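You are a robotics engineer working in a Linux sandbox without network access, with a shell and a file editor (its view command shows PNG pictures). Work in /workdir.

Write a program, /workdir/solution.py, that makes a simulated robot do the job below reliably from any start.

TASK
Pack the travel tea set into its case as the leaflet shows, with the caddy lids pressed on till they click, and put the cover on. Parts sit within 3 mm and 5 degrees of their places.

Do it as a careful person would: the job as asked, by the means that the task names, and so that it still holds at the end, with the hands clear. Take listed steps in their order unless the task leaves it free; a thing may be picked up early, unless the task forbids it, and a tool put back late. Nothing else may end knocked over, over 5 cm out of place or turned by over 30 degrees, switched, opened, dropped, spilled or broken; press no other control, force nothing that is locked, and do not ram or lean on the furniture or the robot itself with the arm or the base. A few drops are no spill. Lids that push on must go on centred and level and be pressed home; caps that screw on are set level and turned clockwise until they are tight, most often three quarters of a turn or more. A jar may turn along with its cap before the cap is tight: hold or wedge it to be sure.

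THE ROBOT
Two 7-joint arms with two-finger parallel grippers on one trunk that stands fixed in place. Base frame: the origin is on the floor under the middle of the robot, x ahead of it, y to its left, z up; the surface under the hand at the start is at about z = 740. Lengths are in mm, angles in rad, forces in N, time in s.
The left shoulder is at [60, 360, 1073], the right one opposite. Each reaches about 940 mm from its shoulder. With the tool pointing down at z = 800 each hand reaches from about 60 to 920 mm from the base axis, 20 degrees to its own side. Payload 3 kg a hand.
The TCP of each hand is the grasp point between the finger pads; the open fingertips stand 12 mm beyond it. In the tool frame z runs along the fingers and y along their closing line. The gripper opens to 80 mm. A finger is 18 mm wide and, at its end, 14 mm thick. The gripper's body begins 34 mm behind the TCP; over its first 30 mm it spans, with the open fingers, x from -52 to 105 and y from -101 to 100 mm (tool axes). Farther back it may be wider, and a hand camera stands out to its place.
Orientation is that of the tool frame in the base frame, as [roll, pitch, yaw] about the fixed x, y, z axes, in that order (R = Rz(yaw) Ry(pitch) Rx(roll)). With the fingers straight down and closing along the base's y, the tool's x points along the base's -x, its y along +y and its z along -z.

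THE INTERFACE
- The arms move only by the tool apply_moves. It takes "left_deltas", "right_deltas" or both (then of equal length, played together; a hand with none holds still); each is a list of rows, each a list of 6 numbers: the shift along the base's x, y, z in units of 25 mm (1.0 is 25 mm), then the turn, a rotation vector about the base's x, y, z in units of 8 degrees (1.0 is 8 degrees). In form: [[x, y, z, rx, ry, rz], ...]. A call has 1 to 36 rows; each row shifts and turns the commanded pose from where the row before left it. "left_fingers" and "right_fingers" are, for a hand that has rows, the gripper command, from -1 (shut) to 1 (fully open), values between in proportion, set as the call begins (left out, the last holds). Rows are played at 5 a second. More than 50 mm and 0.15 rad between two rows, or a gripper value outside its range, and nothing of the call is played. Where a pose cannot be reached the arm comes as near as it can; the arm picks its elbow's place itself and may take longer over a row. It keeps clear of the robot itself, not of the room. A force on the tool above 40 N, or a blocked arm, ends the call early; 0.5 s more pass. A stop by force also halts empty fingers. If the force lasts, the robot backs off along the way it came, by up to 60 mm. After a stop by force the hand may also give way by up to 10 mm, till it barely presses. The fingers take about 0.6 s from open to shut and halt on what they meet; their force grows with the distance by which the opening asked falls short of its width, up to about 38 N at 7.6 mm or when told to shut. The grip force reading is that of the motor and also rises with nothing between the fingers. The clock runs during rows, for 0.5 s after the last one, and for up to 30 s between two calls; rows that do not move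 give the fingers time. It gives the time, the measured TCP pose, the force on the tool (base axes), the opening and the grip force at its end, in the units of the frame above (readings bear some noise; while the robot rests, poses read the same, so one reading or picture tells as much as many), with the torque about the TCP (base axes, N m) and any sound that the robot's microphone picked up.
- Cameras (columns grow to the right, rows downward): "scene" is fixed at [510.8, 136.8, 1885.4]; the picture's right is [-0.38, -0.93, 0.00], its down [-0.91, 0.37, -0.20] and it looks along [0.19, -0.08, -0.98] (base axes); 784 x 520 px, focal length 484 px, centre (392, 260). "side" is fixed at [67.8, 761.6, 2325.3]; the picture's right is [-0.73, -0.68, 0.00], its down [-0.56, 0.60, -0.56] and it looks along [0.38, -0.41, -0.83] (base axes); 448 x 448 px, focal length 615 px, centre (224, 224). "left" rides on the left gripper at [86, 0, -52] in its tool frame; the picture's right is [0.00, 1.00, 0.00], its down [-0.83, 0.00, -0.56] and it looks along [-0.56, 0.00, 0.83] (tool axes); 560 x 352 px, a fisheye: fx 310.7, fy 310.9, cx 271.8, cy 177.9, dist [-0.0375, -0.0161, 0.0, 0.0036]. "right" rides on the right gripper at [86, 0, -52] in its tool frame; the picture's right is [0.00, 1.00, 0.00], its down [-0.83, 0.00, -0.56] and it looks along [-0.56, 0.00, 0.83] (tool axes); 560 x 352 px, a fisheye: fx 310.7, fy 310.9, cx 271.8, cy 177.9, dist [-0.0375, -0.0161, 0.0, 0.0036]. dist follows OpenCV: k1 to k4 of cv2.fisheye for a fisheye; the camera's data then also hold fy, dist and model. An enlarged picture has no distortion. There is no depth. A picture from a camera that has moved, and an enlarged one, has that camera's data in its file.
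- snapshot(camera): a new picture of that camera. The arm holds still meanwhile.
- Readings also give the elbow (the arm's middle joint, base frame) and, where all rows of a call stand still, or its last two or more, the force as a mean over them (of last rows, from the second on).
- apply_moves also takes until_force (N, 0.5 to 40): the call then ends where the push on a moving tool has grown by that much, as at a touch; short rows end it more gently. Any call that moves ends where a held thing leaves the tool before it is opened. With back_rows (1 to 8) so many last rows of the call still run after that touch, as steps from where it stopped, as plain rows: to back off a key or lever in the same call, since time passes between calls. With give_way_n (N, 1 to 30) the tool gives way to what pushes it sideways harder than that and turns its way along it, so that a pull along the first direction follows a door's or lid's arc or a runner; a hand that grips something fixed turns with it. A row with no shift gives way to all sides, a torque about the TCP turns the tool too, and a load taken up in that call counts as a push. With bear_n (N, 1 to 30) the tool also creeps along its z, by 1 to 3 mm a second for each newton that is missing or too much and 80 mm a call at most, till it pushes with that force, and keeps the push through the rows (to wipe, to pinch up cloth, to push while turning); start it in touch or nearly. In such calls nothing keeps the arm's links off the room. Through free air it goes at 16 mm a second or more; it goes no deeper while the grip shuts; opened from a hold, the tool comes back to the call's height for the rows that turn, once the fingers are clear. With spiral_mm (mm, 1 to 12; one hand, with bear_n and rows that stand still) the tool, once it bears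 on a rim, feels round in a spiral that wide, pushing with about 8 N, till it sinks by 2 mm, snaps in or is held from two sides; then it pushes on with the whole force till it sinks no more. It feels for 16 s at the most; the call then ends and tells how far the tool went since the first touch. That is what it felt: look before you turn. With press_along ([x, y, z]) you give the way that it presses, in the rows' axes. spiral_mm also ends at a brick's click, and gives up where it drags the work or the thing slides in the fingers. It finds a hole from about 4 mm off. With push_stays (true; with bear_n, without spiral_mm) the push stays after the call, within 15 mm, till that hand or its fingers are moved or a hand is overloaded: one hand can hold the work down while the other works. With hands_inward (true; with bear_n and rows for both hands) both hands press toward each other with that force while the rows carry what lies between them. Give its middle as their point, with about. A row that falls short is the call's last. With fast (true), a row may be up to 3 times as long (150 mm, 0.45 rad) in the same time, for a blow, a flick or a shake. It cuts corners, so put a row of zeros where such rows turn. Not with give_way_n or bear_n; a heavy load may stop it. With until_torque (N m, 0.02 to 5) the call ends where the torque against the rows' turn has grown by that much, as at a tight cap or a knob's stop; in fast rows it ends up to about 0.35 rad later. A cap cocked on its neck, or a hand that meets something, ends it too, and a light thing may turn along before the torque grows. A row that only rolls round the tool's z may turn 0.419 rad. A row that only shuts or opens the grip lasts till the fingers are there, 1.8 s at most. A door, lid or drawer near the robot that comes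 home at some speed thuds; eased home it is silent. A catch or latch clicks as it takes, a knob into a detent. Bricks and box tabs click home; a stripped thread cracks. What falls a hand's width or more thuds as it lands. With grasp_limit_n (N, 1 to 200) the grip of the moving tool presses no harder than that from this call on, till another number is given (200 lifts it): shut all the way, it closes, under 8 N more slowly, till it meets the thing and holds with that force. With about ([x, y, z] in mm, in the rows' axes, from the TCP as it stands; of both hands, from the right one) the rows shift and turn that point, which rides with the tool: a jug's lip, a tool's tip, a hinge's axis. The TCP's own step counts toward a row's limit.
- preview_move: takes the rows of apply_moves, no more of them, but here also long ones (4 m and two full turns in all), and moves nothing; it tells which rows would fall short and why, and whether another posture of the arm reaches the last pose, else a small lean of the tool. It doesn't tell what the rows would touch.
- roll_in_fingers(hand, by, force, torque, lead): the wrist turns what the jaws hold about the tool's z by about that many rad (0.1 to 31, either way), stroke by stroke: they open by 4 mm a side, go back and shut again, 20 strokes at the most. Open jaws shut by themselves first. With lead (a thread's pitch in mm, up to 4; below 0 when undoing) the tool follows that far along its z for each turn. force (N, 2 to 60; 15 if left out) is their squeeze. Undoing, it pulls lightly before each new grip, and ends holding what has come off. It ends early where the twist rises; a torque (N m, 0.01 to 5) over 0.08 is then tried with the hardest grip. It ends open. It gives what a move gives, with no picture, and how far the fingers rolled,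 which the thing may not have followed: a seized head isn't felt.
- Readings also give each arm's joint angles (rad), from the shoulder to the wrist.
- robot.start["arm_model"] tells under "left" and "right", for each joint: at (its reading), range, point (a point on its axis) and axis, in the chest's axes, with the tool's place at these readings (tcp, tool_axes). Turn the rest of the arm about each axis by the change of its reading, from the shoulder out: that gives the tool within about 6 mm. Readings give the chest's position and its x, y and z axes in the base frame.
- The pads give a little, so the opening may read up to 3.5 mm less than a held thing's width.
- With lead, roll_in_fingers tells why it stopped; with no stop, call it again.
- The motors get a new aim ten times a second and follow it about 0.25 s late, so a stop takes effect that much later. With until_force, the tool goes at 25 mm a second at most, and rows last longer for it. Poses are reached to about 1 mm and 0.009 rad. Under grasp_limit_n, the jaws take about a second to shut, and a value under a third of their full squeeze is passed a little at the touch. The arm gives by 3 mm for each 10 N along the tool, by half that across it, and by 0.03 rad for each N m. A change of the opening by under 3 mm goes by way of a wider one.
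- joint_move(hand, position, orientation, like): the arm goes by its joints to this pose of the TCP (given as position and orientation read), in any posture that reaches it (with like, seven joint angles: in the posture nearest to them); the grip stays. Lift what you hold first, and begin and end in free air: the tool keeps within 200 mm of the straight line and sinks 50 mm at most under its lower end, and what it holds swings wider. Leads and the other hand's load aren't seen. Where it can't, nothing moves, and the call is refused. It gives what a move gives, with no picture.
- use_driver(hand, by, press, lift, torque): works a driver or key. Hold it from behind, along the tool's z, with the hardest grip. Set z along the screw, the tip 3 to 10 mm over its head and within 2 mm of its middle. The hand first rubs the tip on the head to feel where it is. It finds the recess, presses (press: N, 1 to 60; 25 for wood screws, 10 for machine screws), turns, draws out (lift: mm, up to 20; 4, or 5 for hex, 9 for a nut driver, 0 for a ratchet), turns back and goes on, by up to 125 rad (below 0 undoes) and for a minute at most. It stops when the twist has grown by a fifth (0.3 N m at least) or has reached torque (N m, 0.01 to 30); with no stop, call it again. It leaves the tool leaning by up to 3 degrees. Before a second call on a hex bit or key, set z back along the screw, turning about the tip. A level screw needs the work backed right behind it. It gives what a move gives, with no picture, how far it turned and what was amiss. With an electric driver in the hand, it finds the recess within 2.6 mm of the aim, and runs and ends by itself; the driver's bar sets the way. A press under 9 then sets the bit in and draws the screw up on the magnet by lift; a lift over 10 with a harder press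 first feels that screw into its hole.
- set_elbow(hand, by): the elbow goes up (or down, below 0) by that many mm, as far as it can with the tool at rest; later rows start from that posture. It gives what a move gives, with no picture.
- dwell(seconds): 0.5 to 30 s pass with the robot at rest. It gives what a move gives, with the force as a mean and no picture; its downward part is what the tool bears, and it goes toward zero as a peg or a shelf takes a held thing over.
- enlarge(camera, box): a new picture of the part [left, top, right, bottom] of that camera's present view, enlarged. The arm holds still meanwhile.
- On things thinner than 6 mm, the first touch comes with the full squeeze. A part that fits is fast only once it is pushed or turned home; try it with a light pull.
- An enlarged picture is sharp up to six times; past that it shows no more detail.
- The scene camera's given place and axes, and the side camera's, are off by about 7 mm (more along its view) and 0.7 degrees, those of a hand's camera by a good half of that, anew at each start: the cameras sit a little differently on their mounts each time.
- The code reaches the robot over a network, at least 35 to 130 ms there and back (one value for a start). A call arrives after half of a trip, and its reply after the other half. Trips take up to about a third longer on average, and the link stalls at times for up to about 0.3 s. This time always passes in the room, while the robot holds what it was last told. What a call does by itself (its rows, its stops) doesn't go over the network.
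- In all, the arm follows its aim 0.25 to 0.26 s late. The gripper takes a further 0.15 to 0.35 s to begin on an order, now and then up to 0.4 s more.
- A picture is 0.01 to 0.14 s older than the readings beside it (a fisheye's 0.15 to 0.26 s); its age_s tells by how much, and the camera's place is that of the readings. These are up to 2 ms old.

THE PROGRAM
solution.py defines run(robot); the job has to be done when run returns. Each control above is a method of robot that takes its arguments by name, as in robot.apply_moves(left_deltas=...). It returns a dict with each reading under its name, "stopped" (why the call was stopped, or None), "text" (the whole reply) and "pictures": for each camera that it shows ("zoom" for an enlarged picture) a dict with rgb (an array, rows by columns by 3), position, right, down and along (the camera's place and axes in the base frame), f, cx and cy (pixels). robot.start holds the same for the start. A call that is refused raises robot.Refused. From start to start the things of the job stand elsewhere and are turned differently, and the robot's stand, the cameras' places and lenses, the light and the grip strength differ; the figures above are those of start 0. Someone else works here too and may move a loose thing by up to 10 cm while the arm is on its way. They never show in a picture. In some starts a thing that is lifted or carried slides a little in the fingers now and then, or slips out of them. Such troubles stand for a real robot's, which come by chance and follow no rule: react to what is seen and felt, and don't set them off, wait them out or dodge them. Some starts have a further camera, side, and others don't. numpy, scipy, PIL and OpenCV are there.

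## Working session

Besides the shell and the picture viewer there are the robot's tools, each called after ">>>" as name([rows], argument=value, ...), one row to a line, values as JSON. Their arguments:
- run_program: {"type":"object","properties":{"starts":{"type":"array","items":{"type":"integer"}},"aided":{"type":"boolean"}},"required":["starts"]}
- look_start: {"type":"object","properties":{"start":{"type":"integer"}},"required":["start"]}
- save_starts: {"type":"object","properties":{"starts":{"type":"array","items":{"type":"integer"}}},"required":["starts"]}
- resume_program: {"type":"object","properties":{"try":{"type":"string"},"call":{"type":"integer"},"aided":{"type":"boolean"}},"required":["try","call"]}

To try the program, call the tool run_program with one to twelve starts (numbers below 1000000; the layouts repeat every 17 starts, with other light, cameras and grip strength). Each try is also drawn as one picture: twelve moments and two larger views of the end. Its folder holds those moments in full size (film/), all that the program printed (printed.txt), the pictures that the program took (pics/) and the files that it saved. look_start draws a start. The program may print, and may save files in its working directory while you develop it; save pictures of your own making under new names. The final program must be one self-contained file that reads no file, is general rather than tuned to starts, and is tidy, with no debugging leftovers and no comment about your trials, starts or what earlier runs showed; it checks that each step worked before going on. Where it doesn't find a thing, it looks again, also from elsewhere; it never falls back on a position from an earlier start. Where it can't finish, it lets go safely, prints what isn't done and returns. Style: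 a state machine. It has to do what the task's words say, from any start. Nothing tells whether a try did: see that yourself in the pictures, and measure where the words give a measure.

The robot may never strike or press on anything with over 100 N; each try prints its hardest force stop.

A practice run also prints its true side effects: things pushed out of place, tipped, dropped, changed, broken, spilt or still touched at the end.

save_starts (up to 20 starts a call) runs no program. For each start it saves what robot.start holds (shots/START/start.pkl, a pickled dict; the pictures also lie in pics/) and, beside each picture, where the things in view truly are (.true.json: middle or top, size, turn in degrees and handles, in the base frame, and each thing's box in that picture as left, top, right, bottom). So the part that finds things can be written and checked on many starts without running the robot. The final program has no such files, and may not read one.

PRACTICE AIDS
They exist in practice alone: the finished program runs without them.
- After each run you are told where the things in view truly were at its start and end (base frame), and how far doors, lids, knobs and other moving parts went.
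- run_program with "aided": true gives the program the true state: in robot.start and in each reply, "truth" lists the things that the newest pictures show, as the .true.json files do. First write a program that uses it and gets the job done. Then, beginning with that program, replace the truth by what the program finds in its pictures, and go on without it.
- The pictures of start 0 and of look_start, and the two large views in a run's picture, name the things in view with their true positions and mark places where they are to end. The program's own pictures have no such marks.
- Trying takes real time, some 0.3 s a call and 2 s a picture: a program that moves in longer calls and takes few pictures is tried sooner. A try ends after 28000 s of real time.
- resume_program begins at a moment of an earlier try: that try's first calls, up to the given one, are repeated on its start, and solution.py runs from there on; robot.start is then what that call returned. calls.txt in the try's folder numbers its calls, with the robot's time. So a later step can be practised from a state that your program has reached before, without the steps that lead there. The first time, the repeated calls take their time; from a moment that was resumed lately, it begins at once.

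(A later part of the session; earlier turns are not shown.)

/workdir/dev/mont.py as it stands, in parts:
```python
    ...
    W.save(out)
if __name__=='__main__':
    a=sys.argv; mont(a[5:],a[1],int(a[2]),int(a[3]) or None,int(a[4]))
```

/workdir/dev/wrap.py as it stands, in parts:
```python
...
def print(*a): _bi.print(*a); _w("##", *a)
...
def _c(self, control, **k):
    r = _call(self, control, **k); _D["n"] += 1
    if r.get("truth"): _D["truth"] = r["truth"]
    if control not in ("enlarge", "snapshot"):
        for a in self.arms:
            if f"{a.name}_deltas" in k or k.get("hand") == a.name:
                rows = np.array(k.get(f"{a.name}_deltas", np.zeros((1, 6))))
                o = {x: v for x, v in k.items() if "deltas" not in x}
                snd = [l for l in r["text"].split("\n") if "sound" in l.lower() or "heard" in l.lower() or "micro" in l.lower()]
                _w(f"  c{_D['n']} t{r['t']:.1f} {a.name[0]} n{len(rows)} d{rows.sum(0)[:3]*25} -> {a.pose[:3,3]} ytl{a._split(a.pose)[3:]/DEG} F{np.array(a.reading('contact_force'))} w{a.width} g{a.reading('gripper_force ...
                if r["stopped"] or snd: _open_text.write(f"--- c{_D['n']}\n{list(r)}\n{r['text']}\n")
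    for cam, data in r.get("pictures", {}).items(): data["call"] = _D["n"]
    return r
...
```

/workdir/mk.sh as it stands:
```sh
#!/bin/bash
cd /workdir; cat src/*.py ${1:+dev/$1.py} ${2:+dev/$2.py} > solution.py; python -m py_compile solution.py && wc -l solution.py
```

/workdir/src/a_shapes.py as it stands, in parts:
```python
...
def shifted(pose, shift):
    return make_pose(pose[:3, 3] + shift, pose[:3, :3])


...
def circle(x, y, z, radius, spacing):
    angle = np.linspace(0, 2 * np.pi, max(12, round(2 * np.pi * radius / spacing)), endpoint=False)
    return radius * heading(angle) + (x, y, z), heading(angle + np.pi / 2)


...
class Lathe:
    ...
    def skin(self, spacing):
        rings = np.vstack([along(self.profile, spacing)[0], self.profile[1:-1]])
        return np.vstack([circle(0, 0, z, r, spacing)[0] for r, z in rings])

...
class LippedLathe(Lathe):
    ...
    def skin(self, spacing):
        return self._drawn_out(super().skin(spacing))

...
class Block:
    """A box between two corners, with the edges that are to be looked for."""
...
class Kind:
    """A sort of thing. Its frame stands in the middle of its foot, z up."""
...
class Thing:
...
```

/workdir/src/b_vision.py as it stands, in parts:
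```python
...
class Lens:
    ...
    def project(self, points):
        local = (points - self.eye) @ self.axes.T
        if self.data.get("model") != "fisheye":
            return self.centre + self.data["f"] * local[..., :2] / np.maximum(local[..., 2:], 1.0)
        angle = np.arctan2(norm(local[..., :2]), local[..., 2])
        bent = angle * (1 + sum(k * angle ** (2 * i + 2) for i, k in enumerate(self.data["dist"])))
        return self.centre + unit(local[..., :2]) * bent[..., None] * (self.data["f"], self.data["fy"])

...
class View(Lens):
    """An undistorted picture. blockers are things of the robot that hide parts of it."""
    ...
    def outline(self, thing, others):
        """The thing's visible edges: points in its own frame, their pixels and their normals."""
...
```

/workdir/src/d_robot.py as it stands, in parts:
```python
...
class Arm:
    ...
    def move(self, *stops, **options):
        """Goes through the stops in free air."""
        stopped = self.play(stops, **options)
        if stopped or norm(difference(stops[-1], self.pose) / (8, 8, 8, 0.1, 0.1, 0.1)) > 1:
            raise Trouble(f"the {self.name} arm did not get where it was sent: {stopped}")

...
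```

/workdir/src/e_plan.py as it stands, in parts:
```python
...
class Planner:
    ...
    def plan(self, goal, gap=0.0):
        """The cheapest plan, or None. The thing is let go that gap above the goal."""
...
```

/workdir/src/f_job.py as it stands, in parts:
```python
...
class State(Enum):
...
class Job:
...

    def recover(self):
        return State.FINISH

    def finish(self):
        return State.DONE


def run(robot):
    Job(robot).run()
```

>>> resume_program(try="006_start1", call=34, aided=true)

```text
start 1: the program ran to its end; ended at 104 s after 12 calls; force stops 0; side effects: none; picture: runs/007_start1/film.png
truly, at the start (base frame, mm): tea case middle [741.0, -70.0, 758.0], turned -90.0 degrees; small teapot middle [919.0, -213.0, 765.0], turned -64.0 degrees; tall infuser middle [903.0, -364.0, 761.0], turned -86.0 degrees; small teapot lid middle [825.0, -264.0, 753.0], turned -88.0 degrees; tea pitcher middle [821.0, -372.0, 769.0], turned -81.0 degrees; shallow strainer middle [884.0, -478.0, 753.0], turned -62.0 degrees; tasting cup middle [635.0, 171.0, 756.0], turned -90.0 degrees; tasting cup middle [663.0, 257.0, 756.0], turned -77.0 degrees; tasting cup middle [643.0, 348.0, 756.0], turned -111.0 degrees; tasting cup middle [753.0, 157.0, 756.0], turned -102.0 degrees; tasting cup middle [759.0, 231.0, 756.0], turned -95.0 degrees; tasting cup middle [761.0, 363.0, 756.0], turned -102.0 degrees; red tea caddy middle [743.0, -265.0, 769.0], turned -102.0 degrees; blue tea caddy middle [719.0, -330.0, 769.0], turned -86.0 degrees; tea scoop middle [732.0, -446.0, 749.0], turned 14.0 degrees; case cover middle [918.0, 298.0, 799.0], turned -92.0 degrees
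truly, at the end (base frame, mm): tea case middle [741.0, -70.0, 758.0], turned -90.0 degrees; small teapot middle [919.0, -213.0, 765.0], turned -64.0 degrees; tall infuser middle [903.0, -364.0, 761.0], turned -86.0 degrees; small teapot lid middle [825.0, -264.0, 753.0], turned -88.0 degrees; tea pitcher middle [821.0, -372.0, 769.0], turned -81.0 degrees; shallow strainer middle [884.0, -478.0, 753.0], turned -62.0 degrees; tasting cup middle [635.0, 171.0, 756.0], turned -90.0 degrees; tasting cup middle [663.0, 257.0, 756.0], turned -77.0 degrees; tasting cup middle [643.0, 348.0, 756.0], turned -111.0 degrees; tasting cup middle [753.0, 157.0, 756.0], turned -102.0 degrees; tasting cup middle [759.0, 231.0, 756.0], turned -95.0 degrees; tasting cup middle [761.0, 363.0, 756.0], turned -102.0 degrees; red tea caddy middle [743.0, -265.0, 769.0], turned -102.0 degrees; blue tea caddy middle [719.0, -330.0, 769.0], turned -86.0 degrees; tea scoop middle [716.0, -452.0, 749.0], turned 15.0 degrees; case cover middle [918.0, 298.0, 799.0], turned -92.0 degrees
97.5 [698.1, -455.0, 775.9] 27.2 19.7 None ([732.0, -447.0, 762.0], 14.0, 0)
98.9 [698.4, -454.9, 788.4] 27.2 20.4 None ([732.0, -446.0, 774.0], 14.0, 0)
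100.3 [698.2, -454.8, 800.1] 27.2 20.2 None ([732.0, -446.0, 786.0], 14.0, 0)
101.6 [697.3, -454.8, 812.7] 27.2 20.2 None ([731.0, -447.0, 798.0], 14.0, 0)
103.0 [698.7, -455.7, 825.2] 0.0 14.3 None ([716.0, -452.0, 749.0], 15.0, 0)
103.9 [698.6, -455.8, 825.3] 0.0 14.2 stopped in row 1 (right hand): the held thing left the tool; the commanded pose is now the measured one ([716.0, -452.0, 749.0], 15.0, 0)
```

```bash
cd /workdir && cat > solution.py <<'EOF'
def T(r,name):
    for x in r.get('truth') or []:
        if name in x['name']: return x['centre'],x['yaw'],x['tilt']
def run(robot):
    r=robot.apply_moves(right_deltas=[[0]*6]*6,right_fingers=-1,grasp_limit_n=200)
    for k in range(7):
        r=robot.apply_moves(right_deltas=[[0,0,.25,0,0,0]]*2+[[0]*6])
        s=robot.snapshot(camera='right')
        print(r['t'],r['right_position'],r['right_width'],r['right_gripper_force'],r['stopped'],T(s,'scoop'))
EOF
```

```text
(no output)
```

>>> resume_program(try="006_start1", call=33, aided=true)

```text
start 1: the program ran to its end; ended at 106 s after 15 calls; force stops 0; side effects: none; picture: runs/008_start1/film.png
truly, at the start (base frame, mm): tea case middle [741.0, -70.0, 758.0], turned -90.0 degrees; small teapot middle [919.0, -213.0, 765.0], turned -64.0 degrees; tall infuser middle [903.0, -364.0, 761.0], turned -86.0 degrees; small teapot lid middle [825.0, -264.0, 753.0], turned -88.0 degrees; tea pitcher middle [821.0, -372.0, 769.0], turned -81.0 degrees; shallow strainer middle [884.0, -478.0, 753.0], turned -62.0 degrees; tasting cup middle [635.0, 171.0, 756.0], turned -90.0 degrees; tasting cup middle [663.0, 257.0, 756.0], turned -77.0 degrees; tasting cup middle [643.0, 348.0, 756.0], turned -111.0 degrees; tasting cup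 middle [753.0, 157.0, 756.0], turned -102.0 degrees; tasting cup middle [759.0, 231.0, 756.0], turned -95.0 degrees; tasting cup middle [761.0, 363.0, 756.0], turned -102.0 degrees; red tea caddy middle [743.0, -265.0, 769.0], turned -102.0 degrees; blue tea caddy middle [719.0, -330.0, 769.0], turned -86.0 degrees; tea scoop middle [732.0, -446.0, 749.0], turned 14.0 degrees; case cover middle [918.0, 298.0, 799.0], turned -92.0 degrees
truly, at the end (base frame, mm): tea case middle [741.0, -70.0, 758.0], turned -90.0 degrees; small teapot middle [919.0, -213.0, 765.0], turned -64.0 degrees; tall infuser middle [903.0, -364.0, 761.0], turned -86.0 degrees; small teapot lid middle [825.0, -264.0, 753.0], turned -88.0 degrees; tea pitcher middle [821.0, -372.0, 769.0], turned -81.0 degrees; shallow strainer middle [884.0, -478.0, 753.0], turned -62.0 degrees; tasting cup middle [635.0, 171.0, 756.0], turned -90.0 degrees; tasting cup middle [663.0, 257.0, 756.0], turned -77.0 degrees; tasting cup middle [643.0, 348.0, 756.0], turned -111.0 degrees; tasting cup middle [753.0, 157.0, 756.0], turned -102.0 degrees; tasting cup middle [759.0, 231.0, 756.0], turned -95.0 degrees; tasting cup middle [761.0, 363.0, 756.0], turned -102.0 degrees; red tea caddy middle [743.0, -265.0, 769.0], turned -102.0 degrees; blue tea caddy middle [719.0, -330.0, 769.0], turned -86.0 degrees; tea scoop middle [717.0, -449.0, 749.0], turned 14.0 degrees; case cover middle [918.0, 298.0, 799.0], turned -92.0 degrees
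97.5 [698.0, -455.0, 775.9] 27.3 20.1 None ([732.0, -447.0, 762.0], 14.0, 0)
98.9 [698.5, -454.7, 787.8] 27.3 20.1 None ([732.0, -446.0, 773.0], 14.0, 0)
100.2 [698.2, -454.6, 800.6] 27.3 20.3 None ([732.0, -446.0, 786.0], 14.0, 0)
101.6 [698.2, -454.9, 812.7] 28.4 0.1 None ([717.0, -449.0, 752.0], 14.0, 1)
102.8 [697.8, -454.7, 817.5] 0.0 14.4 stopped in row 3 (right hand): the held thing left the tool; the commanded pose is now the measured one ([717.0, -449.0, 749.0], 14.0, 0)
104.1 [697.5, -455.2, 829.0] 0.0 14.5 None ([717.0, -449.0, 749.0], 14.0, 0)
105.5 [697.4, -454.9, 841.7] 0.0 14.5 None ([717.0, -449.0, 749.0], 14.0, 0)
```

```bash
cd /workdir && python - <<'EOF'
p='src/f_job.py'; s=open(p).read()
s=s.replace('''    def recover(self):
        return State.FINISH
''','''    def recover(self):
        self.troubles += 1
        if self.troubles > 4 or not self.plan:
            return State.FINISH
        arm = self.arm
        if self.held and abs(arm.width - self.held.kind.width) < 6:
            return State.CARRY
        self.held = None
        arm.move(shifted(arm.pose, UP * 50), opening=self.plan.opening, stride=20.0)
        return State.SURVEY
''')
open(p,'w').write(s)
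EOF
./mk.sh wrap; cat > dev/lg.sh <<'EOF'
#!/bin/bash
# short log: troubles and results
for d in "$@"; do echo "== $d"; grep -E '^##|Error|Traceback' /workdir/runs/$d/log.txt | cut -c4-${W:-130}; done
EOF
chmod +x dev/lg.sh
```

```text
1468 solution.py
```

>>> run_program(starts=[0,1,2])

```text
start 0: the program ran to its end; ended at 435 s after 245 calls; force stops 0; side effects: none; picture: runs/009_start0/film.png
truly, at the start (base frame, mm): tea case middle [787.0, -55.0, 758.0], turned -91.0 degrees; small teapot middle [946.0, -303.0, 765.0], turned -47.0 degrees; tall infuser middle [937.0, -440.0, 761.0], turned -89.0 degrees; small teapot lid middle [812.0, -280.0, 753.0], turned -81.0 degrees; tea pitcher middle [818.0, -369.0, 769.0], turned -96.0 degrees; shallow strainer middle [794.0, -505.0, 753.0], turned -85.0 degrees; tasting cup middle [675.0, 156.0, 756.0], turned -106.0 degrees; tasting cup middle [667.0, 232.0, 756.0], turned -91.0 degrees; tasting cup middle [637.0, 335.0, 756.0], turned -119.0 degrees; tasting cup middle [771.0, 141.0, 756.0], turned -77.0 degrees; tasting cup middle [748.0, 249.0, 756.0], turned -73.0 degrees; tasting cup middle [757.0, 343.0, 756.0], turned -92.0 degrees; red tea caddy middle [637.0, -174.0, 769.0], turned -100.0 degrees; blue tea caddy middle [736.0, -296.0, 769.0], turned -114.0 degrees; tea scoop middle [682.0, -457.0, 749.0], turned 1.0 degrees; case cover middle [925.0, 250.0, 799.0], turned -90.0 degrees
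truly, at the end (base frame, mm): tea case middle [787.0, -55.0, 758.0], turned -91.0 degrees; small teapot middle [946.0, -303.0, 765.0], turned -47.0 degrees; tall infuser middle [937.0, -440.0, 761.0], turned -89.0 degrees; small teapot lid middle [812.0, -280.0, 753.0], turned -81.0 degrees; tea pitcher middle [818.0, -369.0, 769.0], turned -96.0 degrees; shallow strainer middle [794.0, -505.0, 753.0], turned -85.0 degrees; tasting cup middle [732.0, 44.0, 774.0], turned -114.0 degrees; tasting cup middle [731.0, -22.0, 774.0], turned -107.0 degrees; tasting cup middle [731.0, -22.0, 783.0], turned 180.0 degrees; tasting cup middle [729.0, -88.0, 783.0], turned -116.0 degrees; tasting cup middle [730.0, -87.0, 774.0], turned -150.0 degrees; tasting cup middle [732.0, 43.0, 783.0], turned -116.0 degrees; red tea caddy middle [836.0, -160.0, 787.0], turned -18.0 degrees; blue tea caddy middle [736.0, -158.0, 787.0], turned -103.0 degrees; tea scoop middle [782.0, -26.0, 778.0], turned 89.0 degrees; case cover middle [925.0, 250.0, 799.0], turned -90.0 degrees
approach: the scoop is not where it was
scoop [-0.2 -0.6  2.2] 1.1 179.9 0.66
lower cup 1 [0.9 0.8 0.6] 0.6 82.4 0.75
lower cup 2 [ 0.5 -0.6  1.2] 0.0 75.0 0.85
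lower cup 3 [ 0.7 -0.5  1.2] 0.4 14.9 0.79
upper cup 1 [ 5.2  3.6 -0.3] 3.4 67.5 0.57
upper cup 2 [ 2.5 -0.9  2.8] 0.8 30.0 0.67
upper cup 3 [5.4 2.4 0.6] 2.5 52.5 0.6
blue caddy [1.7 0.4 1.6] 0.8 105.2 0.82
red caddy [1.4 2.3 1.4] 1.8 172.5 0.84
approach: the caddy lid is not where it was
press: the right arm did not get where it was sent: None
survey: not found: caddy lid
survey: not found: caddy lid

start 1: the program ran to its end; ended at 349 s after 201 calls; force stops 0; side effects: tset tin1 is still touched; picture: runs/009_start1/film.png
truly, at the start (base frame, mm): tea case middle [741.0, -70.0, 758.0], turned -90.0 degrees; small teapot middle [919.0, -213.0, 765.0], turned -64.0 degrees; tall infuser middle [903.0, -364.0, 761.0], turned -86.0 degrees; small teapot lid middle [825.0, -264.0, 753.0], turned -88.0 degrees; tea pitcher middle [821.0, -372.0, 769.0], turned -81.0 degrees; shallow strainer middle [884.0, -478.0, 753.0], turned -62.0 degrees; tasting cup middle [635.0, 171.0, 756.0], turned -90.0 degrees; tasting cup middle [663.0, 257.0, 756.0], turned -77.0 degrees; tasting cup middle [643.0, 348.0, 756.0], turned -111.0 degrees; tasting cup middle [753.0, 157.0, 756.0], turned -102.0 degrees; tasting cup middle [759.0, 231.0, 756.0], turned -95.0 degrees; tasting cup middle [761.0, 363.0, 756.0], turned -102.0 degrees; red tea caddy middle [743.0, -265.0, 769.0], turned -102.0 degrees; blue tea caddy middle [719.0, -330.0, 769.0], turned -86.0 degrees; tea scoop middle [732.0, -446.0, 749.0], turned 14.0 degrees; case cover middle [918.0, 298.0, 799.0], turned -92.0 degrees
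truly, at the end (base frame, mm): tea case middle [741.0, -70.0, 758.0], turned -90.0 degrees; small teapot middle [919.0, -213.0, 765.0], turned -64.0 degrees; tall infuser middle [903.0, -364.0, 761.0], turned -86.0 degrees; small teapot lid middle [825.0, -264.0, 753.0], turned -88.0 degrees; tea pitcher middle [821.0, -372.0, 769.0], turned -81.0 degrees; shallow strainer middle [884.0, -478.0, 753.0], turned -62.0 degrees; tasting cup middle [685.0, 29.0, 774.0], turned -98.0 degrees; tasting cup middle [686.0, -103.0, 774.0], turned -145.0 degrees; tasting cup middle [685.0, 29.0, 783.0], turned -134.0 degrees; tasting cup middle [684.0, -36.0, 774.0], turned -26.0 degrees; tasting cup middle [685.0, -103.0, 783.0], turned -132.0 degrees; tasting cup middle [684.0, -37.0, 783.0], turned -140.0 degrees; red tea caddy middle [792.0, -174.0, 787.0], turned -94.0 degrees; blue tea caddy middle [691.0, -176.0, 805.0], turned -71.0 degrees; tea scoop middle [736.0, -40.0, 778.0], turned 90.0 degrees; case cover middle [918.0, 298.0, 799.0], turned -92.0 degrees
seat: the scoop stopped 8 mm short of its place
seat: the scoop stopped 8 mm short of its place
scoop [-0.4  0.   1.9] 0.9 -179.8 0.71
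lower cup 1 [0.4 0.5 1.1] 0.3 82.6 0.71
lower cup 2 [-0.3 -0.   1.2] 0.3 165.1 0.73
lower cup 3 [ 0.5 -0.3  1.3] 1.4 22.5 0.64
upper cup 1 [1.7 2.3 1.3] 1.8 67.3 0.49
upper cup 2 [3.3 1.9 1.5] 2.4 52.3 0.53
upper cup 3 [1.3 2.8 1.9] 1.5 52.8 0.52
red caddy [1.2 0.7 1.8] 0.6 97.3 0.84
seat: the blue caddy stopped 19 mm short of its place
seat: the blue caddy stopped 19 mm short of its place
seat: the blue caddy stopped 19 mm short of its place

start 2: the program ran to its end; ended at 390 s after 242 calls; force stops 0; side effects: none; picture: runs/009_start2/film.png
truly, at the start (base frame, mm): tea case middle [770.0, -52.0, 758.0], turned -88.0 degrees; small teapot middle [939.0, -234.0, 765.0], turned -77.0 degrees; tall infuser middle [904.0, -394.0, 761.0], turned -112.0 degrees; small teapot lid middle [827.0, -248.0, 753.0], turned -79.0 degrees; tea pitcher middle [806.0, -341.0, 769.0], turned -95.0 degrees; shallow strainer middle [823.0, -443.0, 753.0], turned -78.0 degrees; tasting cup middle [640.0, 170.0, 756.0], turned -96.0 degrees; tasting cup middle [677.0, 242.0, 756.0], turned -93.0 degrees; tasting cup middle [675.0, 338.0, 756.0], turned -105.0 degrees; tasting cup middle [761.0, 174.0, 756.0], turned -80.0 degrees; tasting cup middle [765.0, 255.0, 756.0], turned -89.0 degrees; tasting cup middle [753.0, 327.0, 756.0], turned -93.0 degrees; red tea caddy middle [717.0, -264.0, 769.0], turned -105.0 degrees; blue tea caddy middle [717.0, -356.0, 769.0], turned -93.0 degrees; tea scoop middle [705.0, -460.0, 749.0], turned 23.0 degrees; case cover middle [912.0, 264.0, 799.0], turned -89.0 degrees
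truly, at the end (base frame, mm): tea case middle [770.0, -52.0, 758.0], turned -88.0 degrees; small teapot middle [939.0, -234.0, 765.0], turned -77.0 degrees; tall infuser middle [904.0, -394.0, 761.0], turned -112.0 degrees; small teapot lid middle [827.0, -248.0, 753.0], turned -79.0 degrees; tea pitcher middle [806.0, -341.0, 769.0], turned -95.0 degrees; shallow strainer middle [823.0, -443.0, 753.0], turned -78.0 degrees; tasting cup middle [713.0, 44.0, 774.0], turned -101.0 degrees; tasting cup middle [713.0, -21.0, 774.0], turned -113.0 degrees; tasting cup middle [714.0, -21.0, 783.0], turned -133.0 degrees; tasting cup middle [716.0, -87.0, 774.0], turned -56.0 degrees; tasting cup middle [717.0, -86.0, 783.0], turned -155.0 degrees; tasting cup middle [713.0, 44.0, 783.0], turned -143.0 degrees; red tea caddy middle [824.0, -155.0, 787.0], turned -118.0 degrees; blue tea caddy middle [723.0, -157.0, 787.0], turned -76.0 degrees; tea scoop middle [765.0, -23.0, 778.0], turned 92.0 degrees; case cover middle [912.0, 264.0, 799.0], turned -89.0 degrees
seat: the scoop stopped 6 mm short of its place
scoop [ 0.3 -0.4  0.9] 0.1 179.9 0.64
lower cup 1 [0.5 1.2 2.1] 0.8 82.7 0.74
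lower cup 2 [-0.6 -0.3  2.3] 0.2 67.5 0.83
seat: the cup stopped 3 mm short of its place
seat: the cup stopped 3 mm short of its place
lower cup 3 [0.6 0.4 2.1] 1.7 112.5 0.57
upper cup 1 [3.2 1.3 1.6] 0.6 37.5 0.55
upper cup 2 [ 2.7 -0.6  0.9] 3.0 60.0 0.58
upper cup 3 [2.3 0.6 1.9] 2.3 22.4 0.68
blue caddy [ 0.9 -0.6  1.1] 0.9 104.8 0.81
red caddy [1.6 0.4 1.5] 0.7 75.0 0.87
approach: the caddy lid is not where it was
approach: the caddy lid is not where it was
```

```bash
cd /workdir && cat > dev/fv.py <<'EOF'
# fit viewer: python dev/fv.py OUT COLS SIZE files...   (overlay of 'after' pose; red=before)
import sys,pickle,os,glob,time
exec(''.join(open(f).read() for f in sorted(glob.glob('/workdir/src/*.py'))))
np.set_printoptions(precision=2,suppress=True,linewidth=170)
KINDS={k.name:k for k in list(globals().values()) if isinstance(k,Kind)}
def load(f):
    d=pickle.load(open(f,'rb')); views=[]
    for data,axes,eye,bl in d['views']:
        v=View(dict(data,rgb=cv2.imdecode(data['rgb'],1)),np.zeros(6),[Thing(Kind('f','b',[Block(a,b)]),p) for a,b,p in bl]); v.axes,v.eye=axes,eye; views.append(v)
    return d,views,[Thing(KINDS[n],p) for n,p in d['others']]
def draw(v,things,others,size,crop=True,label=''):
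    im=v.data['rgb']; pp=np.vstack([v.project(t.skin()) for t,_ in things]); lo=np.clip(pp.min(0)-25,0,v.size-30) if crop else np.zeros(2); hi=np.clip(pp.max(0)+25,lo+20,v.size) if crop else v.size
    k=size/(hi-lo).max(); out=cv2.warpAffine(im,np.array([[k,0,-k*lo[0]],[0,k,-k*lo[1]]]),(size,size),flags=cv2.INTER_CUBIC)
    for t,c in things:
        for p in v.outline(t,others)[1]: cv2.circle(out,tuple(np.rint((p-lo)*k).astype(int)),1,c,-1)
    cv2.putText(out,label,(3,12),0,.4,(255,255,0)); return out
def grid(ims,cols,out):
    ims=ims+[ims[0]*0]*(-len(ims)%cols); cv2.imwrite(out,np.vstack([np.hstack(ims[i:i+cols]) for i in range(0,len(ims),cols)])[...,::-1])
if __name__=='__main__':
    ims=[]
    for f in sys.argv[4:]:
        d,views,others=load(f); k=KINDS[d['kind']]
        ims.append(draw(views[0],[(Thing(k,d['after']),(255,0,255) if d['ok'] else (255,0,0))],others,int(sys.argv[3]),not os.environ.get('FULL'),os.path.basename(f)[:-4]))
    grid(ims,int(sys.argv[2]),sys.argv[1])
EOF
sed -n '/^SURVEY/,$p' runs/009_start1/log.txt | cut -c1-210 | sed 's/{.*}//; s/  */ /g' | sed -n '3,50p'
```

```text
CHOOSE 
 plan right scoop at[ 732.6 -446. 739.8] to[736.5 -40.1 766.8] cost3.1 grasp[-34. 0. 23.] open42.0 cpu0.2
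APPROACH scoop
 c30 t91.5 r n13 d[ 290.7 -24.1 -230.6] -> [ 700.3 -452.5 802.8] ytl[14.4 0.1 0. ] F[-0.1 -0.4 0.5] w41.9 g0.1 
 f001_approach_scoop c31 ok=True m0.75 at[ 731.9 -445.9 739.8] yaw13.95 lean0.0 moved[-0.7 0.1 -0. ] [-0. 0. -0.]
GRASP scoop
 c32 t92.8 r n2 d[ -1.4 -1.6 -29. ] -> [ 699.2 -454. 772.9] ytl[13.9 0.2 -0. ] F[ 0.1 -0.8 0.2] w41.9 g0.0 
 c33 t94.0 r n3 d[ -0.3 -0.1 -10.1] -> [ 698.6 -455.1 763.4] ytl[13.9 -0.3 -0.1] F[0.7 0.5 0. ] w41.9 g0.0 
 c34 t95.1 r n2 d[ 0.3 1. -0.6] -> [ 698.8 -454.2 763.4] ytl[13.9 0.2 -0. ] F[ 0.8 -0.1 0.4] w41.9 g0.1 
 c35 t97.3 r n6 d[0. 0. 0.] -> [ 698.8 -454.2 763.4] ytl[13.9 0.1 -0. ] F[ 1.3 -0.4 0.7] w27.3 g20.6 
CARRY scoop
 c36 t102.6 r n22 d[ 37.9 380. 50. ] -> [736.2 -74.3 814.2] ytl[90.2 0.2 0. ] F[-0.2 -0.2 -1. ] w27.3 g20.0 
 f002_carry_scoop c37 ok=True m0.73 at[736.7 -39.8 790.1] yaw90.29 lean0.5 moved[ 0.7 0.4 -0.5] [-0.5 -0.2 0. ]
 f003_carry_case c37 ok=True m0.95 at[741.7 -69.9 739.8] yaw-89.88 lean0.0 moved[ 0.2 0.2 -0. ] [-0. -0. 0.]
SEAT scoop
 c38 t104.1 r n2 d[ -0. -0.3 -11.6] -> [736.4 -74.9 802.5] ytl[90.2 -0.2 0. ] F[ 0.3 -0.3 -0.4] w27.3 g20.0 
 c39 t105.2 r n5 d[ -0.2 0.3 -13.9] -> [736.3 -75.4 799. ] ytl[90.2 -0.2 0. ] F[-0.6 -0.5 -0.2] w27.3 g19.9 stopped in row 3 (right hand): the force on the tool changed by as much as wa
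## seat: the scoop stopped 8 mm short of its place
RECOVER scoop
CARRY scoop
 c40 t106.9 r n4 d[-0.1 0.8 14.6] -> [736.6 -74.4 813.7] ytl[89.8 -0.3 0.3] F[-1.2 0.8 0.4] w27.3 g19.9 
 f004_carry_scoop c41 ok=True m0.74 at[737.1 -39.6 789.5] yaw89.90 lean0.4 moved[-0.1 0.1 -0.4] [-0.2 0.1 0. ]
 f005_carry_case c41 ok=True m0.82 at[741.8 -70. 739.8] yaw-89.92 lean0.0 moved[ 0. -0.1 -0. ] [-0. 0. -0.]
SEAT scoop
 c42 t108.4 r n2 d[ -0.4 -0.5 -10.8] -> [735.9 -75.4 802.3] ytl[89.8 -0.8 -0.2] F[-0.3 -0.6 -0.7] w27.3 g20.1 
 c43 t109.4 r n2 d[0.3 0.5 0.6] -> [736. -74.6 802.7] ytl[89.8 -0.3 0.3] F[ 0.3 -0.2 -0.1] w27.3 g20.5 
 c44 t110.7 r n5 d[ 0.2 -0.3 -13.8] -> [735.9 -74.9 798.9] ytl[89.8 -0.3 0.3] F[ 0.2 -0.4 -0.6] w27.3 g20.1 stopped in row 3 (right hand): the force on the tool changed by as much as wa
## seat: the scoop stopped 8 mm short of its place
RECOVER scoop
CARRY scoop
 c45 t112.4 r n4 d[ 0.3 0. 15. ] -> [737. -74.7 814.3] ytl[90.4 -0.8 -0.2] F[0.3 0.1 0. ] w27.3 g20.4 
 f006_carry_scoop c46 ok=True m0.73 at[737.2 -39.8 790.5] yaw90.46 lean0.3 moved[-0.1 -0.1 0.1] [-0.2 -0. -0. ]
 f007_carry_case c46 ok=True m0.94 at[741.5 -69.6 739.8] yaw-89.86 lean0.0 moved[-0.3 0.4 -0. ] [-0. -0. 0.1]
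SEAT scoop
 c47 t114.0 r n2 d[ -0.9 0.2 -11.6] -> [735.9 -74.6 801.9] ytl[90. -0.4 0.3] F[0.4 0.5 0. ] w27.3 g19.8 
 c48 t115.0 r n2 d[0.2 0.1 0.8] -> [736. -73.4 803.2] ytl[90. -0.9 -0.2] F[0. 0.5 0.1] w27.3 g20.9 
 c49 t116.1 r n2 d[ 0.1 -1.1 -0.5] -> [736.1 -75.2 802.9] ytl[90. -0.4 0.3] F[-0.5 0.2 0.2] w27.3 g19.9 
 c50 t117.1 r n2 d[ 0. 0.7 -0.2] -> [736. -74.3 802.9] ytl[90.3 -0.7 -0.1] F[-0.8 0. 0.1] w27.3 g20.4 
 c51 t118.7 r n5 d[ 0.1 -0.2 -14.2] -> [736.1 -74. 792.1] ytl[90.3 -0.7 0. ] F[ 0.5 0.7 -0.9] w27.3 g19.9 stopped in row 5 (right hand): the force on the tool changed by as much as wa
RELEASE scoop
 c52 t120.5 r n4 d[0. 0. 0.] -> [736.2 -74. 792.1] ytl[90.3 -0.7 -0.1] F[0. 0.6 0.6] w33.2 g0.0 
 c53 t122.2 r n5 d[ 0. 0. 37.7] -> [736.9 -73.4 829.6] ytl[90.3 -0.7 0. ] F[ 0.3 1.4 -0.8] w33.2 g0.0 
VERIFY scoop
 f008_verify_case c54 ok=True m0.72 at[741.5 -69.9 739.8] yaw-89.89 lean0.0 moved[-0. -0.3 -0. ] [-0. -0. -0.]
 f009_verify_scoop c54 ok=True m0.71 at[736.4 -39.5 768.7] yaw90.30 lean0.9 moved[0. 0.1 1.9] [-0.9 0.2 0.2]
## scoop [-0.4 0. 1.9] 0.9 -179.8 0.71
CHOOSE scoop
 plan left cup at[635.4 169.7 739.8] to[685.3 28. 755.8] cost0.3 grasp[ 0.3 -0.3 36.1] open67.0 cpu2.1
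```

```bash
cd /workdir && sed -i 's/r\["stopped"\] or "", snd/(r["stopped"] or "")[:60].replace("stopped in ", "STOP "), snd/' dev/wrap.py; f(){ cut -c1-170 | sed 's/{.*}//; s/  */ /g; s/stopped in.*/STOP/'; }; sed -n '/^APPROACH blue caddy/,$p' runs/009_start1/log.txt | f | head -32; sed -n '/^APPROACH lid of/,$p' runs/009_start0/log.txt | f | head -50; python dev/fv.py tmp/a.png 4 380 $(ls runs/009_start1/*blue_caddy.pkl | head -2) $(ls runs/009_start1/*carry_case.pkl | tail -1) $(ls runs/009_start1/*verify_red_caddy.pkl) $(ls runs/009_start0/*caddy_lid.pkl | head -3) $(ls runs/009_start0/*verify_cup.pkl | tail -3) $(ls runs/009_start0/*carry_cup.pkl | tail -1) $(ls runs/009_start0/*approach_cup.pkl | tail -1)
```

```text
APPROACH blue caddy
 c175 t318.5 r n7 d[ -71.1 -156.9 -17.2] -> [ 720.5 -329.3 846. ] ytl[37.3 8.3 -0. ] F[0.5 0.4 0.4] w57.9 g0.1 
 f045_approach_blue_caddy c176 ok=True m0.75 at[ 719. -329.8 739.8] yaw0.00 lean0.0 moved[-0.6 -0.1 -0. ] [ 0. -0. 0.]
GRASP blue caddy
 c177 t319.8 r n2 d[ -1.1 -0.3 -31.2] -> [ 719.8 -329.2 813.6] ytl[37.9 7.9 0.3] F[ 0.2 0.3 -0.5] w57.9 g0.2 
 c178 t320.8 r n2 d[-0.4 -0.4 1.2] -> [ 719.8 -329.7 814.9] ytl[37.3 8.2 -0.1] F[ 0.6 0.5 -0.4] w57.9 g0.0 
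 c179 t323.0 r n7 d[ -0.4 0.1 -31.9] -> [ 718.8 -330.2 782.2] ytl[37.3 7.9 -0.3] F[-0.2 -0.1 -0.3] w57.9 g0.1 
 c180 t324.0 r n2 d[0.6 0.6 0.8] -> [ 719.4 -329.5 782.7] ytl[37.6 7.9 0.2] F[ 0. -0.5 0.4] w57.9 g0.1 
 c181 t326.3 r n6 d[0. 0. 0.] -> [ 719.4 -329.5 782.8] ytl[37.6 7.9 0.2] F[ 0. -0.4 0. ] w42.8 g19.9 
CARRY blue caddy
 c182 t329.2 r n11 d[-27.6 156.7 49.9] -> [ 692.2 -172.2 830.2] ytl[52.7 8. 0.1] F[ 0.6 -0.4 -0.5] w42.8 g19.9 
 f046_carry_blue_caddy c183 ok=True m0.89 at[ 692.3 -172.8 786.8] yaw15.03 lean0.3 moved[ 0.3 -0.1 -0.5] [ 0.1 0.3 -0. ]
 f047_carry_case c183 ok=True m0.81 at[740.8 -72. 739.8] yaw-89.77 lean0.0 moved[-0.5 -1.9 0. ] [-0. -0. 0.1]
SEAT blue caddy
 c184 t330.7 r n2 d[-1.3 -2.4 -8. ] -> [ 691. -173.9 823.1] ytl[52.7 8. 0.1] F[ 0. -0.7 -0.4] w42.8 g21.0 
 c185 t331.8 r n2 d[-0.1 -0.7 -0.9] -> [ 690.8 -174.9 822.4] ytl[52.7 7.7 -0.3] F[ 0.2 0.5 -0.3] w42.8 g20.1 
 c186 t333.1 r n8 d[ 0.1 0.3 -25.2] -> [ 690.9 -175. 818.6] ytl[52.7 7.7 -0.3] F[ 0.5 -0.1 0.1] w42.8 g19.9 STOP
## seat: the blue caddy stopped 19 mm short of its place
RECOVER blue caddy
CARRY blue caddy
 c187 t334.7 r n4 d[ 0. 0.4 14.6] -> [ 691. -174.9 834.3] ytl[52.7 7.8 0. ] F[ 0.7 -0.2 -0.4] w42.8 g20.3 
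 f048_carry_blue_caddy c188 ok=True m0.89 at[ 691. -175.1 791. ] yaw15.04 lean0.1 moved[-0.2 0.3 0. ] [-0. 0. 0.]
 f049_carry_case c188 ok=True m0.82 at[740.7 -72.1 739.8] yaw-89.77 lean0.0 moved[-0.1 -0.2 0. ] [-0. 0. 0.]
SEAT blue caddy
 c189 t336.2 r n2 d[ 0. -0.2 -12.1] -> [ 690.1 -175.7 821.3] ytl[52.7 7.9 -0. ] F[-0.8 -0.3 -1.1] w42.8 g20.4 
 c190 t337.3 r n2 d[0.9 0.6 0.9] -> [ 690.8 -175. 822.8] ytl[53. 7.4 -0.1] F[ 0.5 -0.5 -1.1] w42.8 g20.1 
 c191 t338.3 r n2 d[ 0.2 -0.1 -0.6] -> [ 690.6 -174.8 821.6] ytl[53.1 7.4 -0.1] F[-0.2 -0.3 -0.9] w42.8 g20.0 
 c192 t339.4 r n2 d[ 0.4 -0.3 0.6] -> [ 691.5 -174.9 822.4] ytl[52.6 8.1 0. ] F[ 0.2 0.1 -0.6] w42.8 g20.3 
 c193 t340.4 r n2 d[-0.5 -0.2 -0.2] -> [ 690.6 -175.1 822.8] ytl[52.6 7.8 -0.4] F[-0.1 0.8 -0.8] w42.8 g20.2 
 c194 t341.4 r n2 d[ 0.4 -0. -0.6] -> [ 691.8 -174.8 822.2] ytl[52.6 7.7 0.1] F[-0.1 -0.7 -0.9] w42.8 g20.3 
 c195 t342.8 r n8 d[ -0.8 -0.3 -25. ] -> [ 691.9 -174.7 818.4] ytl[52.6 7.7 0.1] F[ 0.4 0.6 -0.4] w42.8 g20.0 STOP
## seat: the blue caddy stopped 19 mm short of its place
APPROACH lid of the blue caddy
 c195 t363.5 r n21 d[-175.7 -105.1 -60.8] -> [ 660.3 -265.4 799.4] ytl[37.7 8. 0.1] F[-0.7 -0.4 0.7] w58.5 g0.1 
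 f047_approach_caddy_lid c196 ok=False m0.49 at[ 659.5 -266.2 739.3] yaw-0.00 lean0.0 moved[0. 0. 0.] [0. 0. 0.]
## approach: the caddy lid is not where it was
RECOVER lid of the blue caddy
 c197 t365.3 r n5 d[ 0. 0. 50.] -> [ 660.3 -265.6 848.9] ytl[37.7 8. 0.1] F[ 0.2 -0.2 0.8] w58.5 g0.1 
SURVEY lid of the blue caddy
 c198 t368.2 r n12 d[-250.3 -164.5 184.2] -> [ 411.7 -426.6 1032.9] ytl[-0.4 -0.1 0.3] F[ 0.5 1.1 -0.5] w58.5 g0.0 
 teapot [ 946. -303.5 739.3] -47 m0.79; pitcher [ 817.7 -369.3 739.3] -96 m0.85; cover [925.6 249.5 739.3] 90 m0.68; strainer [ 793.1 -504.9 739.3] 0 m0.90; infuser 
CHOOSE lid of the blue caddy
 plan right caddy lid at[ 659.5 -266.2 739.3] to[ 736.2 -158.5 805.3] cost2.5 grasp[ 0.3 0.3 15.6] open58.0 cpu1.2
APPROACH lid of the blue caddy
 c206 t385.3 r n13 d[ 248.2 160.6 -234.6] -> [ 659. -268.6 797.4] ytl[37.8 7.9 -0.3] F[ 0.2 -0.5 0.2] w58.5 g0.0 
 f048_approach_caddy_lid c207 ok=True m0.46 at[ 660.6 -265.8 739.3] yaw0.00 lean0.0 moved[ 1. 0.5 -0. ] [-0. 0. 0.]
GRASP lid of the blue caddy
 c208 t386.5 r n2 d[ 1.9 3.1 -28.1] -> [ 661. -265.6 770.1] ytl[37.8 8.2 0.2] F[-0.3 -0.7 -0.2] w58.5 g0.1 
 c209 t387.9 r n4 d[ -0.1 0.1 -15.1] -> [ 661.2 -266.1 755.7] ytl[37.1 7.9 -0.3] F[-0.5 0.2 -0.5] w58.5 g0.0 
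 c210 t388.9 r n2 d[-0.3 0.6 -0.7] -> [ 660. -265.6 754.5] ytl[37.6 8.2 0.2] F[ 0.2 -0.4 -0.1] w58.5 g0.1 
 c211 t389.9 r n2 d[0.9 0.1 0.5] -> [ 661.6 -265. 754.5] ytl[37.6 8.2 0.2] F[ 0. -0.6 0.3] w58.5 g0.0 
 c212 t392.7 r n6 d[0. 0. 0.] -> [ 661.5 -264.9 754.5] ytl[37.7 7.9 -0.3] F[ 0.8 -0.6 -0.2] w45.0 g29.9 
CARRY lid of the blue caddy
 c213 t395.9 r n12 d[ 75.6 107.3 90.8] -> [ 737.2 -158.9 846.1] ytl[43.7 8.3 0.4] F[0. 0.6 0.3] w45.0 g29.6 
 f049_carry_caddy_lid c214 ok=True m0.81 at[ 733.6 -162.5 834.3] yaw6.10 lean1.1 moved[-2.6 -2.8 3.3] [ 0.4 0.7 -0. ]
 f050_carry_case c214 ok=True m0.92 at[787.1 -55.8 739.3] yaw-91.16 lean0.0 moved[-0.4 -0.3 0. ] [ 0. -0. -0.]
SEAT lid of the blue caddy
 c215 t397.4 r n2 d[ 2. 3.9 -15.1] -> [ 738.6 -154.3 830.9] ytl[44.3 7.9 -0.5] F[-0.6 0.1 -0.4] w45.0 g30.0 
 c216 t398.4 r n2 d[ 0.6 -0.7 0.1] -> [ 738.6 -154.4 830.8] ytl[43.6 7.9 -0.5] F[-0.1 0.8 0.2] w45.0 g29.9 
 c217 t399.4 r n2 d[ 0.6 -0.6 0.2] -> [ 739.5 -154.6 831.5] ytl[44.2 7.9 -0.5] F[0.2 0.7 0.7] w45.0 g29.8 
 c218 t400.4 r n2 d[-0.3 -0.4 -0.5] -> [ 740.3 -155. 830.9] ytl[44.3 7.9 -0.5] F[-0.1 0. 0.5] w45.0 g29.8 
 c219 t401.3 r n2 d[-1.1 -0. 0.1] -> [ 738.5 -155.5 830.5] ytl[43.7 7.7 -0.9] F[ 0.1 -0.9 -0.9] w45.0 g29.6 
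 c220 t402.5 r n2 d[0.7 0.5 0.5] -> [ 738.8 -154.6 830.9] ytl[44.3 7.9 -0.4] F[-0.7 0.6 0.8] w45.0 g30.2 
 c221 t403.8 r n6 d[ 0.4 -0.4 -15.7] -> [ 739.3 -155.3 827.4] ytl[44.1 7.9 -0.4] F[-1.2 -0.1 -0.1] w45.0 g29.8 STOP
RELEASE lid of the blue caddy
 c222 t406.1 r n4 d[0. 0. 0.] -> [ 739.5 -155.3 827.5] ytl[43.7 7.9 -0.4] F[ 0.2 -0.6 -0.9] w49.3 g0.1 
 c223 t407.7 r n5 d[ 0. 0. 36.8] -> [ 739.4 -155.6 865.1] ytl[43.7 7.9 -0.4] F[0.4 0.1 0.5] w49.3 g0.1 
PRESS lid of the blue caddy
 c225 t409.1 r n4 d[ -3.6 -3.2 -19.8] -> [ 735.8 -158.9 844.3] ytl[43.8 0.1 -0.2] F[-0.2 -1. -0.3] w9.9 g0.1 
 c226 t414.7 r n25 d[ -0. 0.1 -27. ] -> [ 736.5 -157.7 834.6] ytl[43.7 -0.1 -0.3] F[-7.8 -3. 28.3] w0.1 g29.0 ['heard: snap']
 c227 t416.1 r n4 d[-0.7 -1.1 41.7] -> [ 733.3 -160.5 859.1] ytl[43.7 0. 0.2] F[0. 0.2 0. ] w59.7 g0.1 
## press: the right arm did not get where it was sent: None
RECOVER lid of the blue caddy
 c228 t417.7 r n5 d[ 0. 0. 50.] -> [ 734.8 -158.8 908.7] ytl[43.7 0. 0.2] F[ 0. -0.3 0.4] w57.5 g0.1 
SURVEY lid of the blue caddy
 c229 t421.1 r n14 d[-324.8 -271.3 124.4] -> [ 411. -432.3 1035. ] ytl[0.3 0. 0.1] F[1.2 0.2 0.6] w57.5 g0.0 
## survey: not found: caddy lid
RECOVER lid of the blue caddy
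 c237 t433.6 r n5 d[ 0. 0. 50.] -> [ 411. -430.8 1084.7] ytl[0.3 0.1 0. ] F[0.3 0. 0.5] w57.5 g0.0 
SURVEY lid of the blue caddy
 c238 t434.8 r n3 d[ -1. 0.7 -51.6] -> [ 407.5 -430.5 1033.9] ytl[-0.2 0.2 0. ] F[ 0.1 -0.4 -0.7] w57.5 g0.1 
## survey: not found: caddy lid
```

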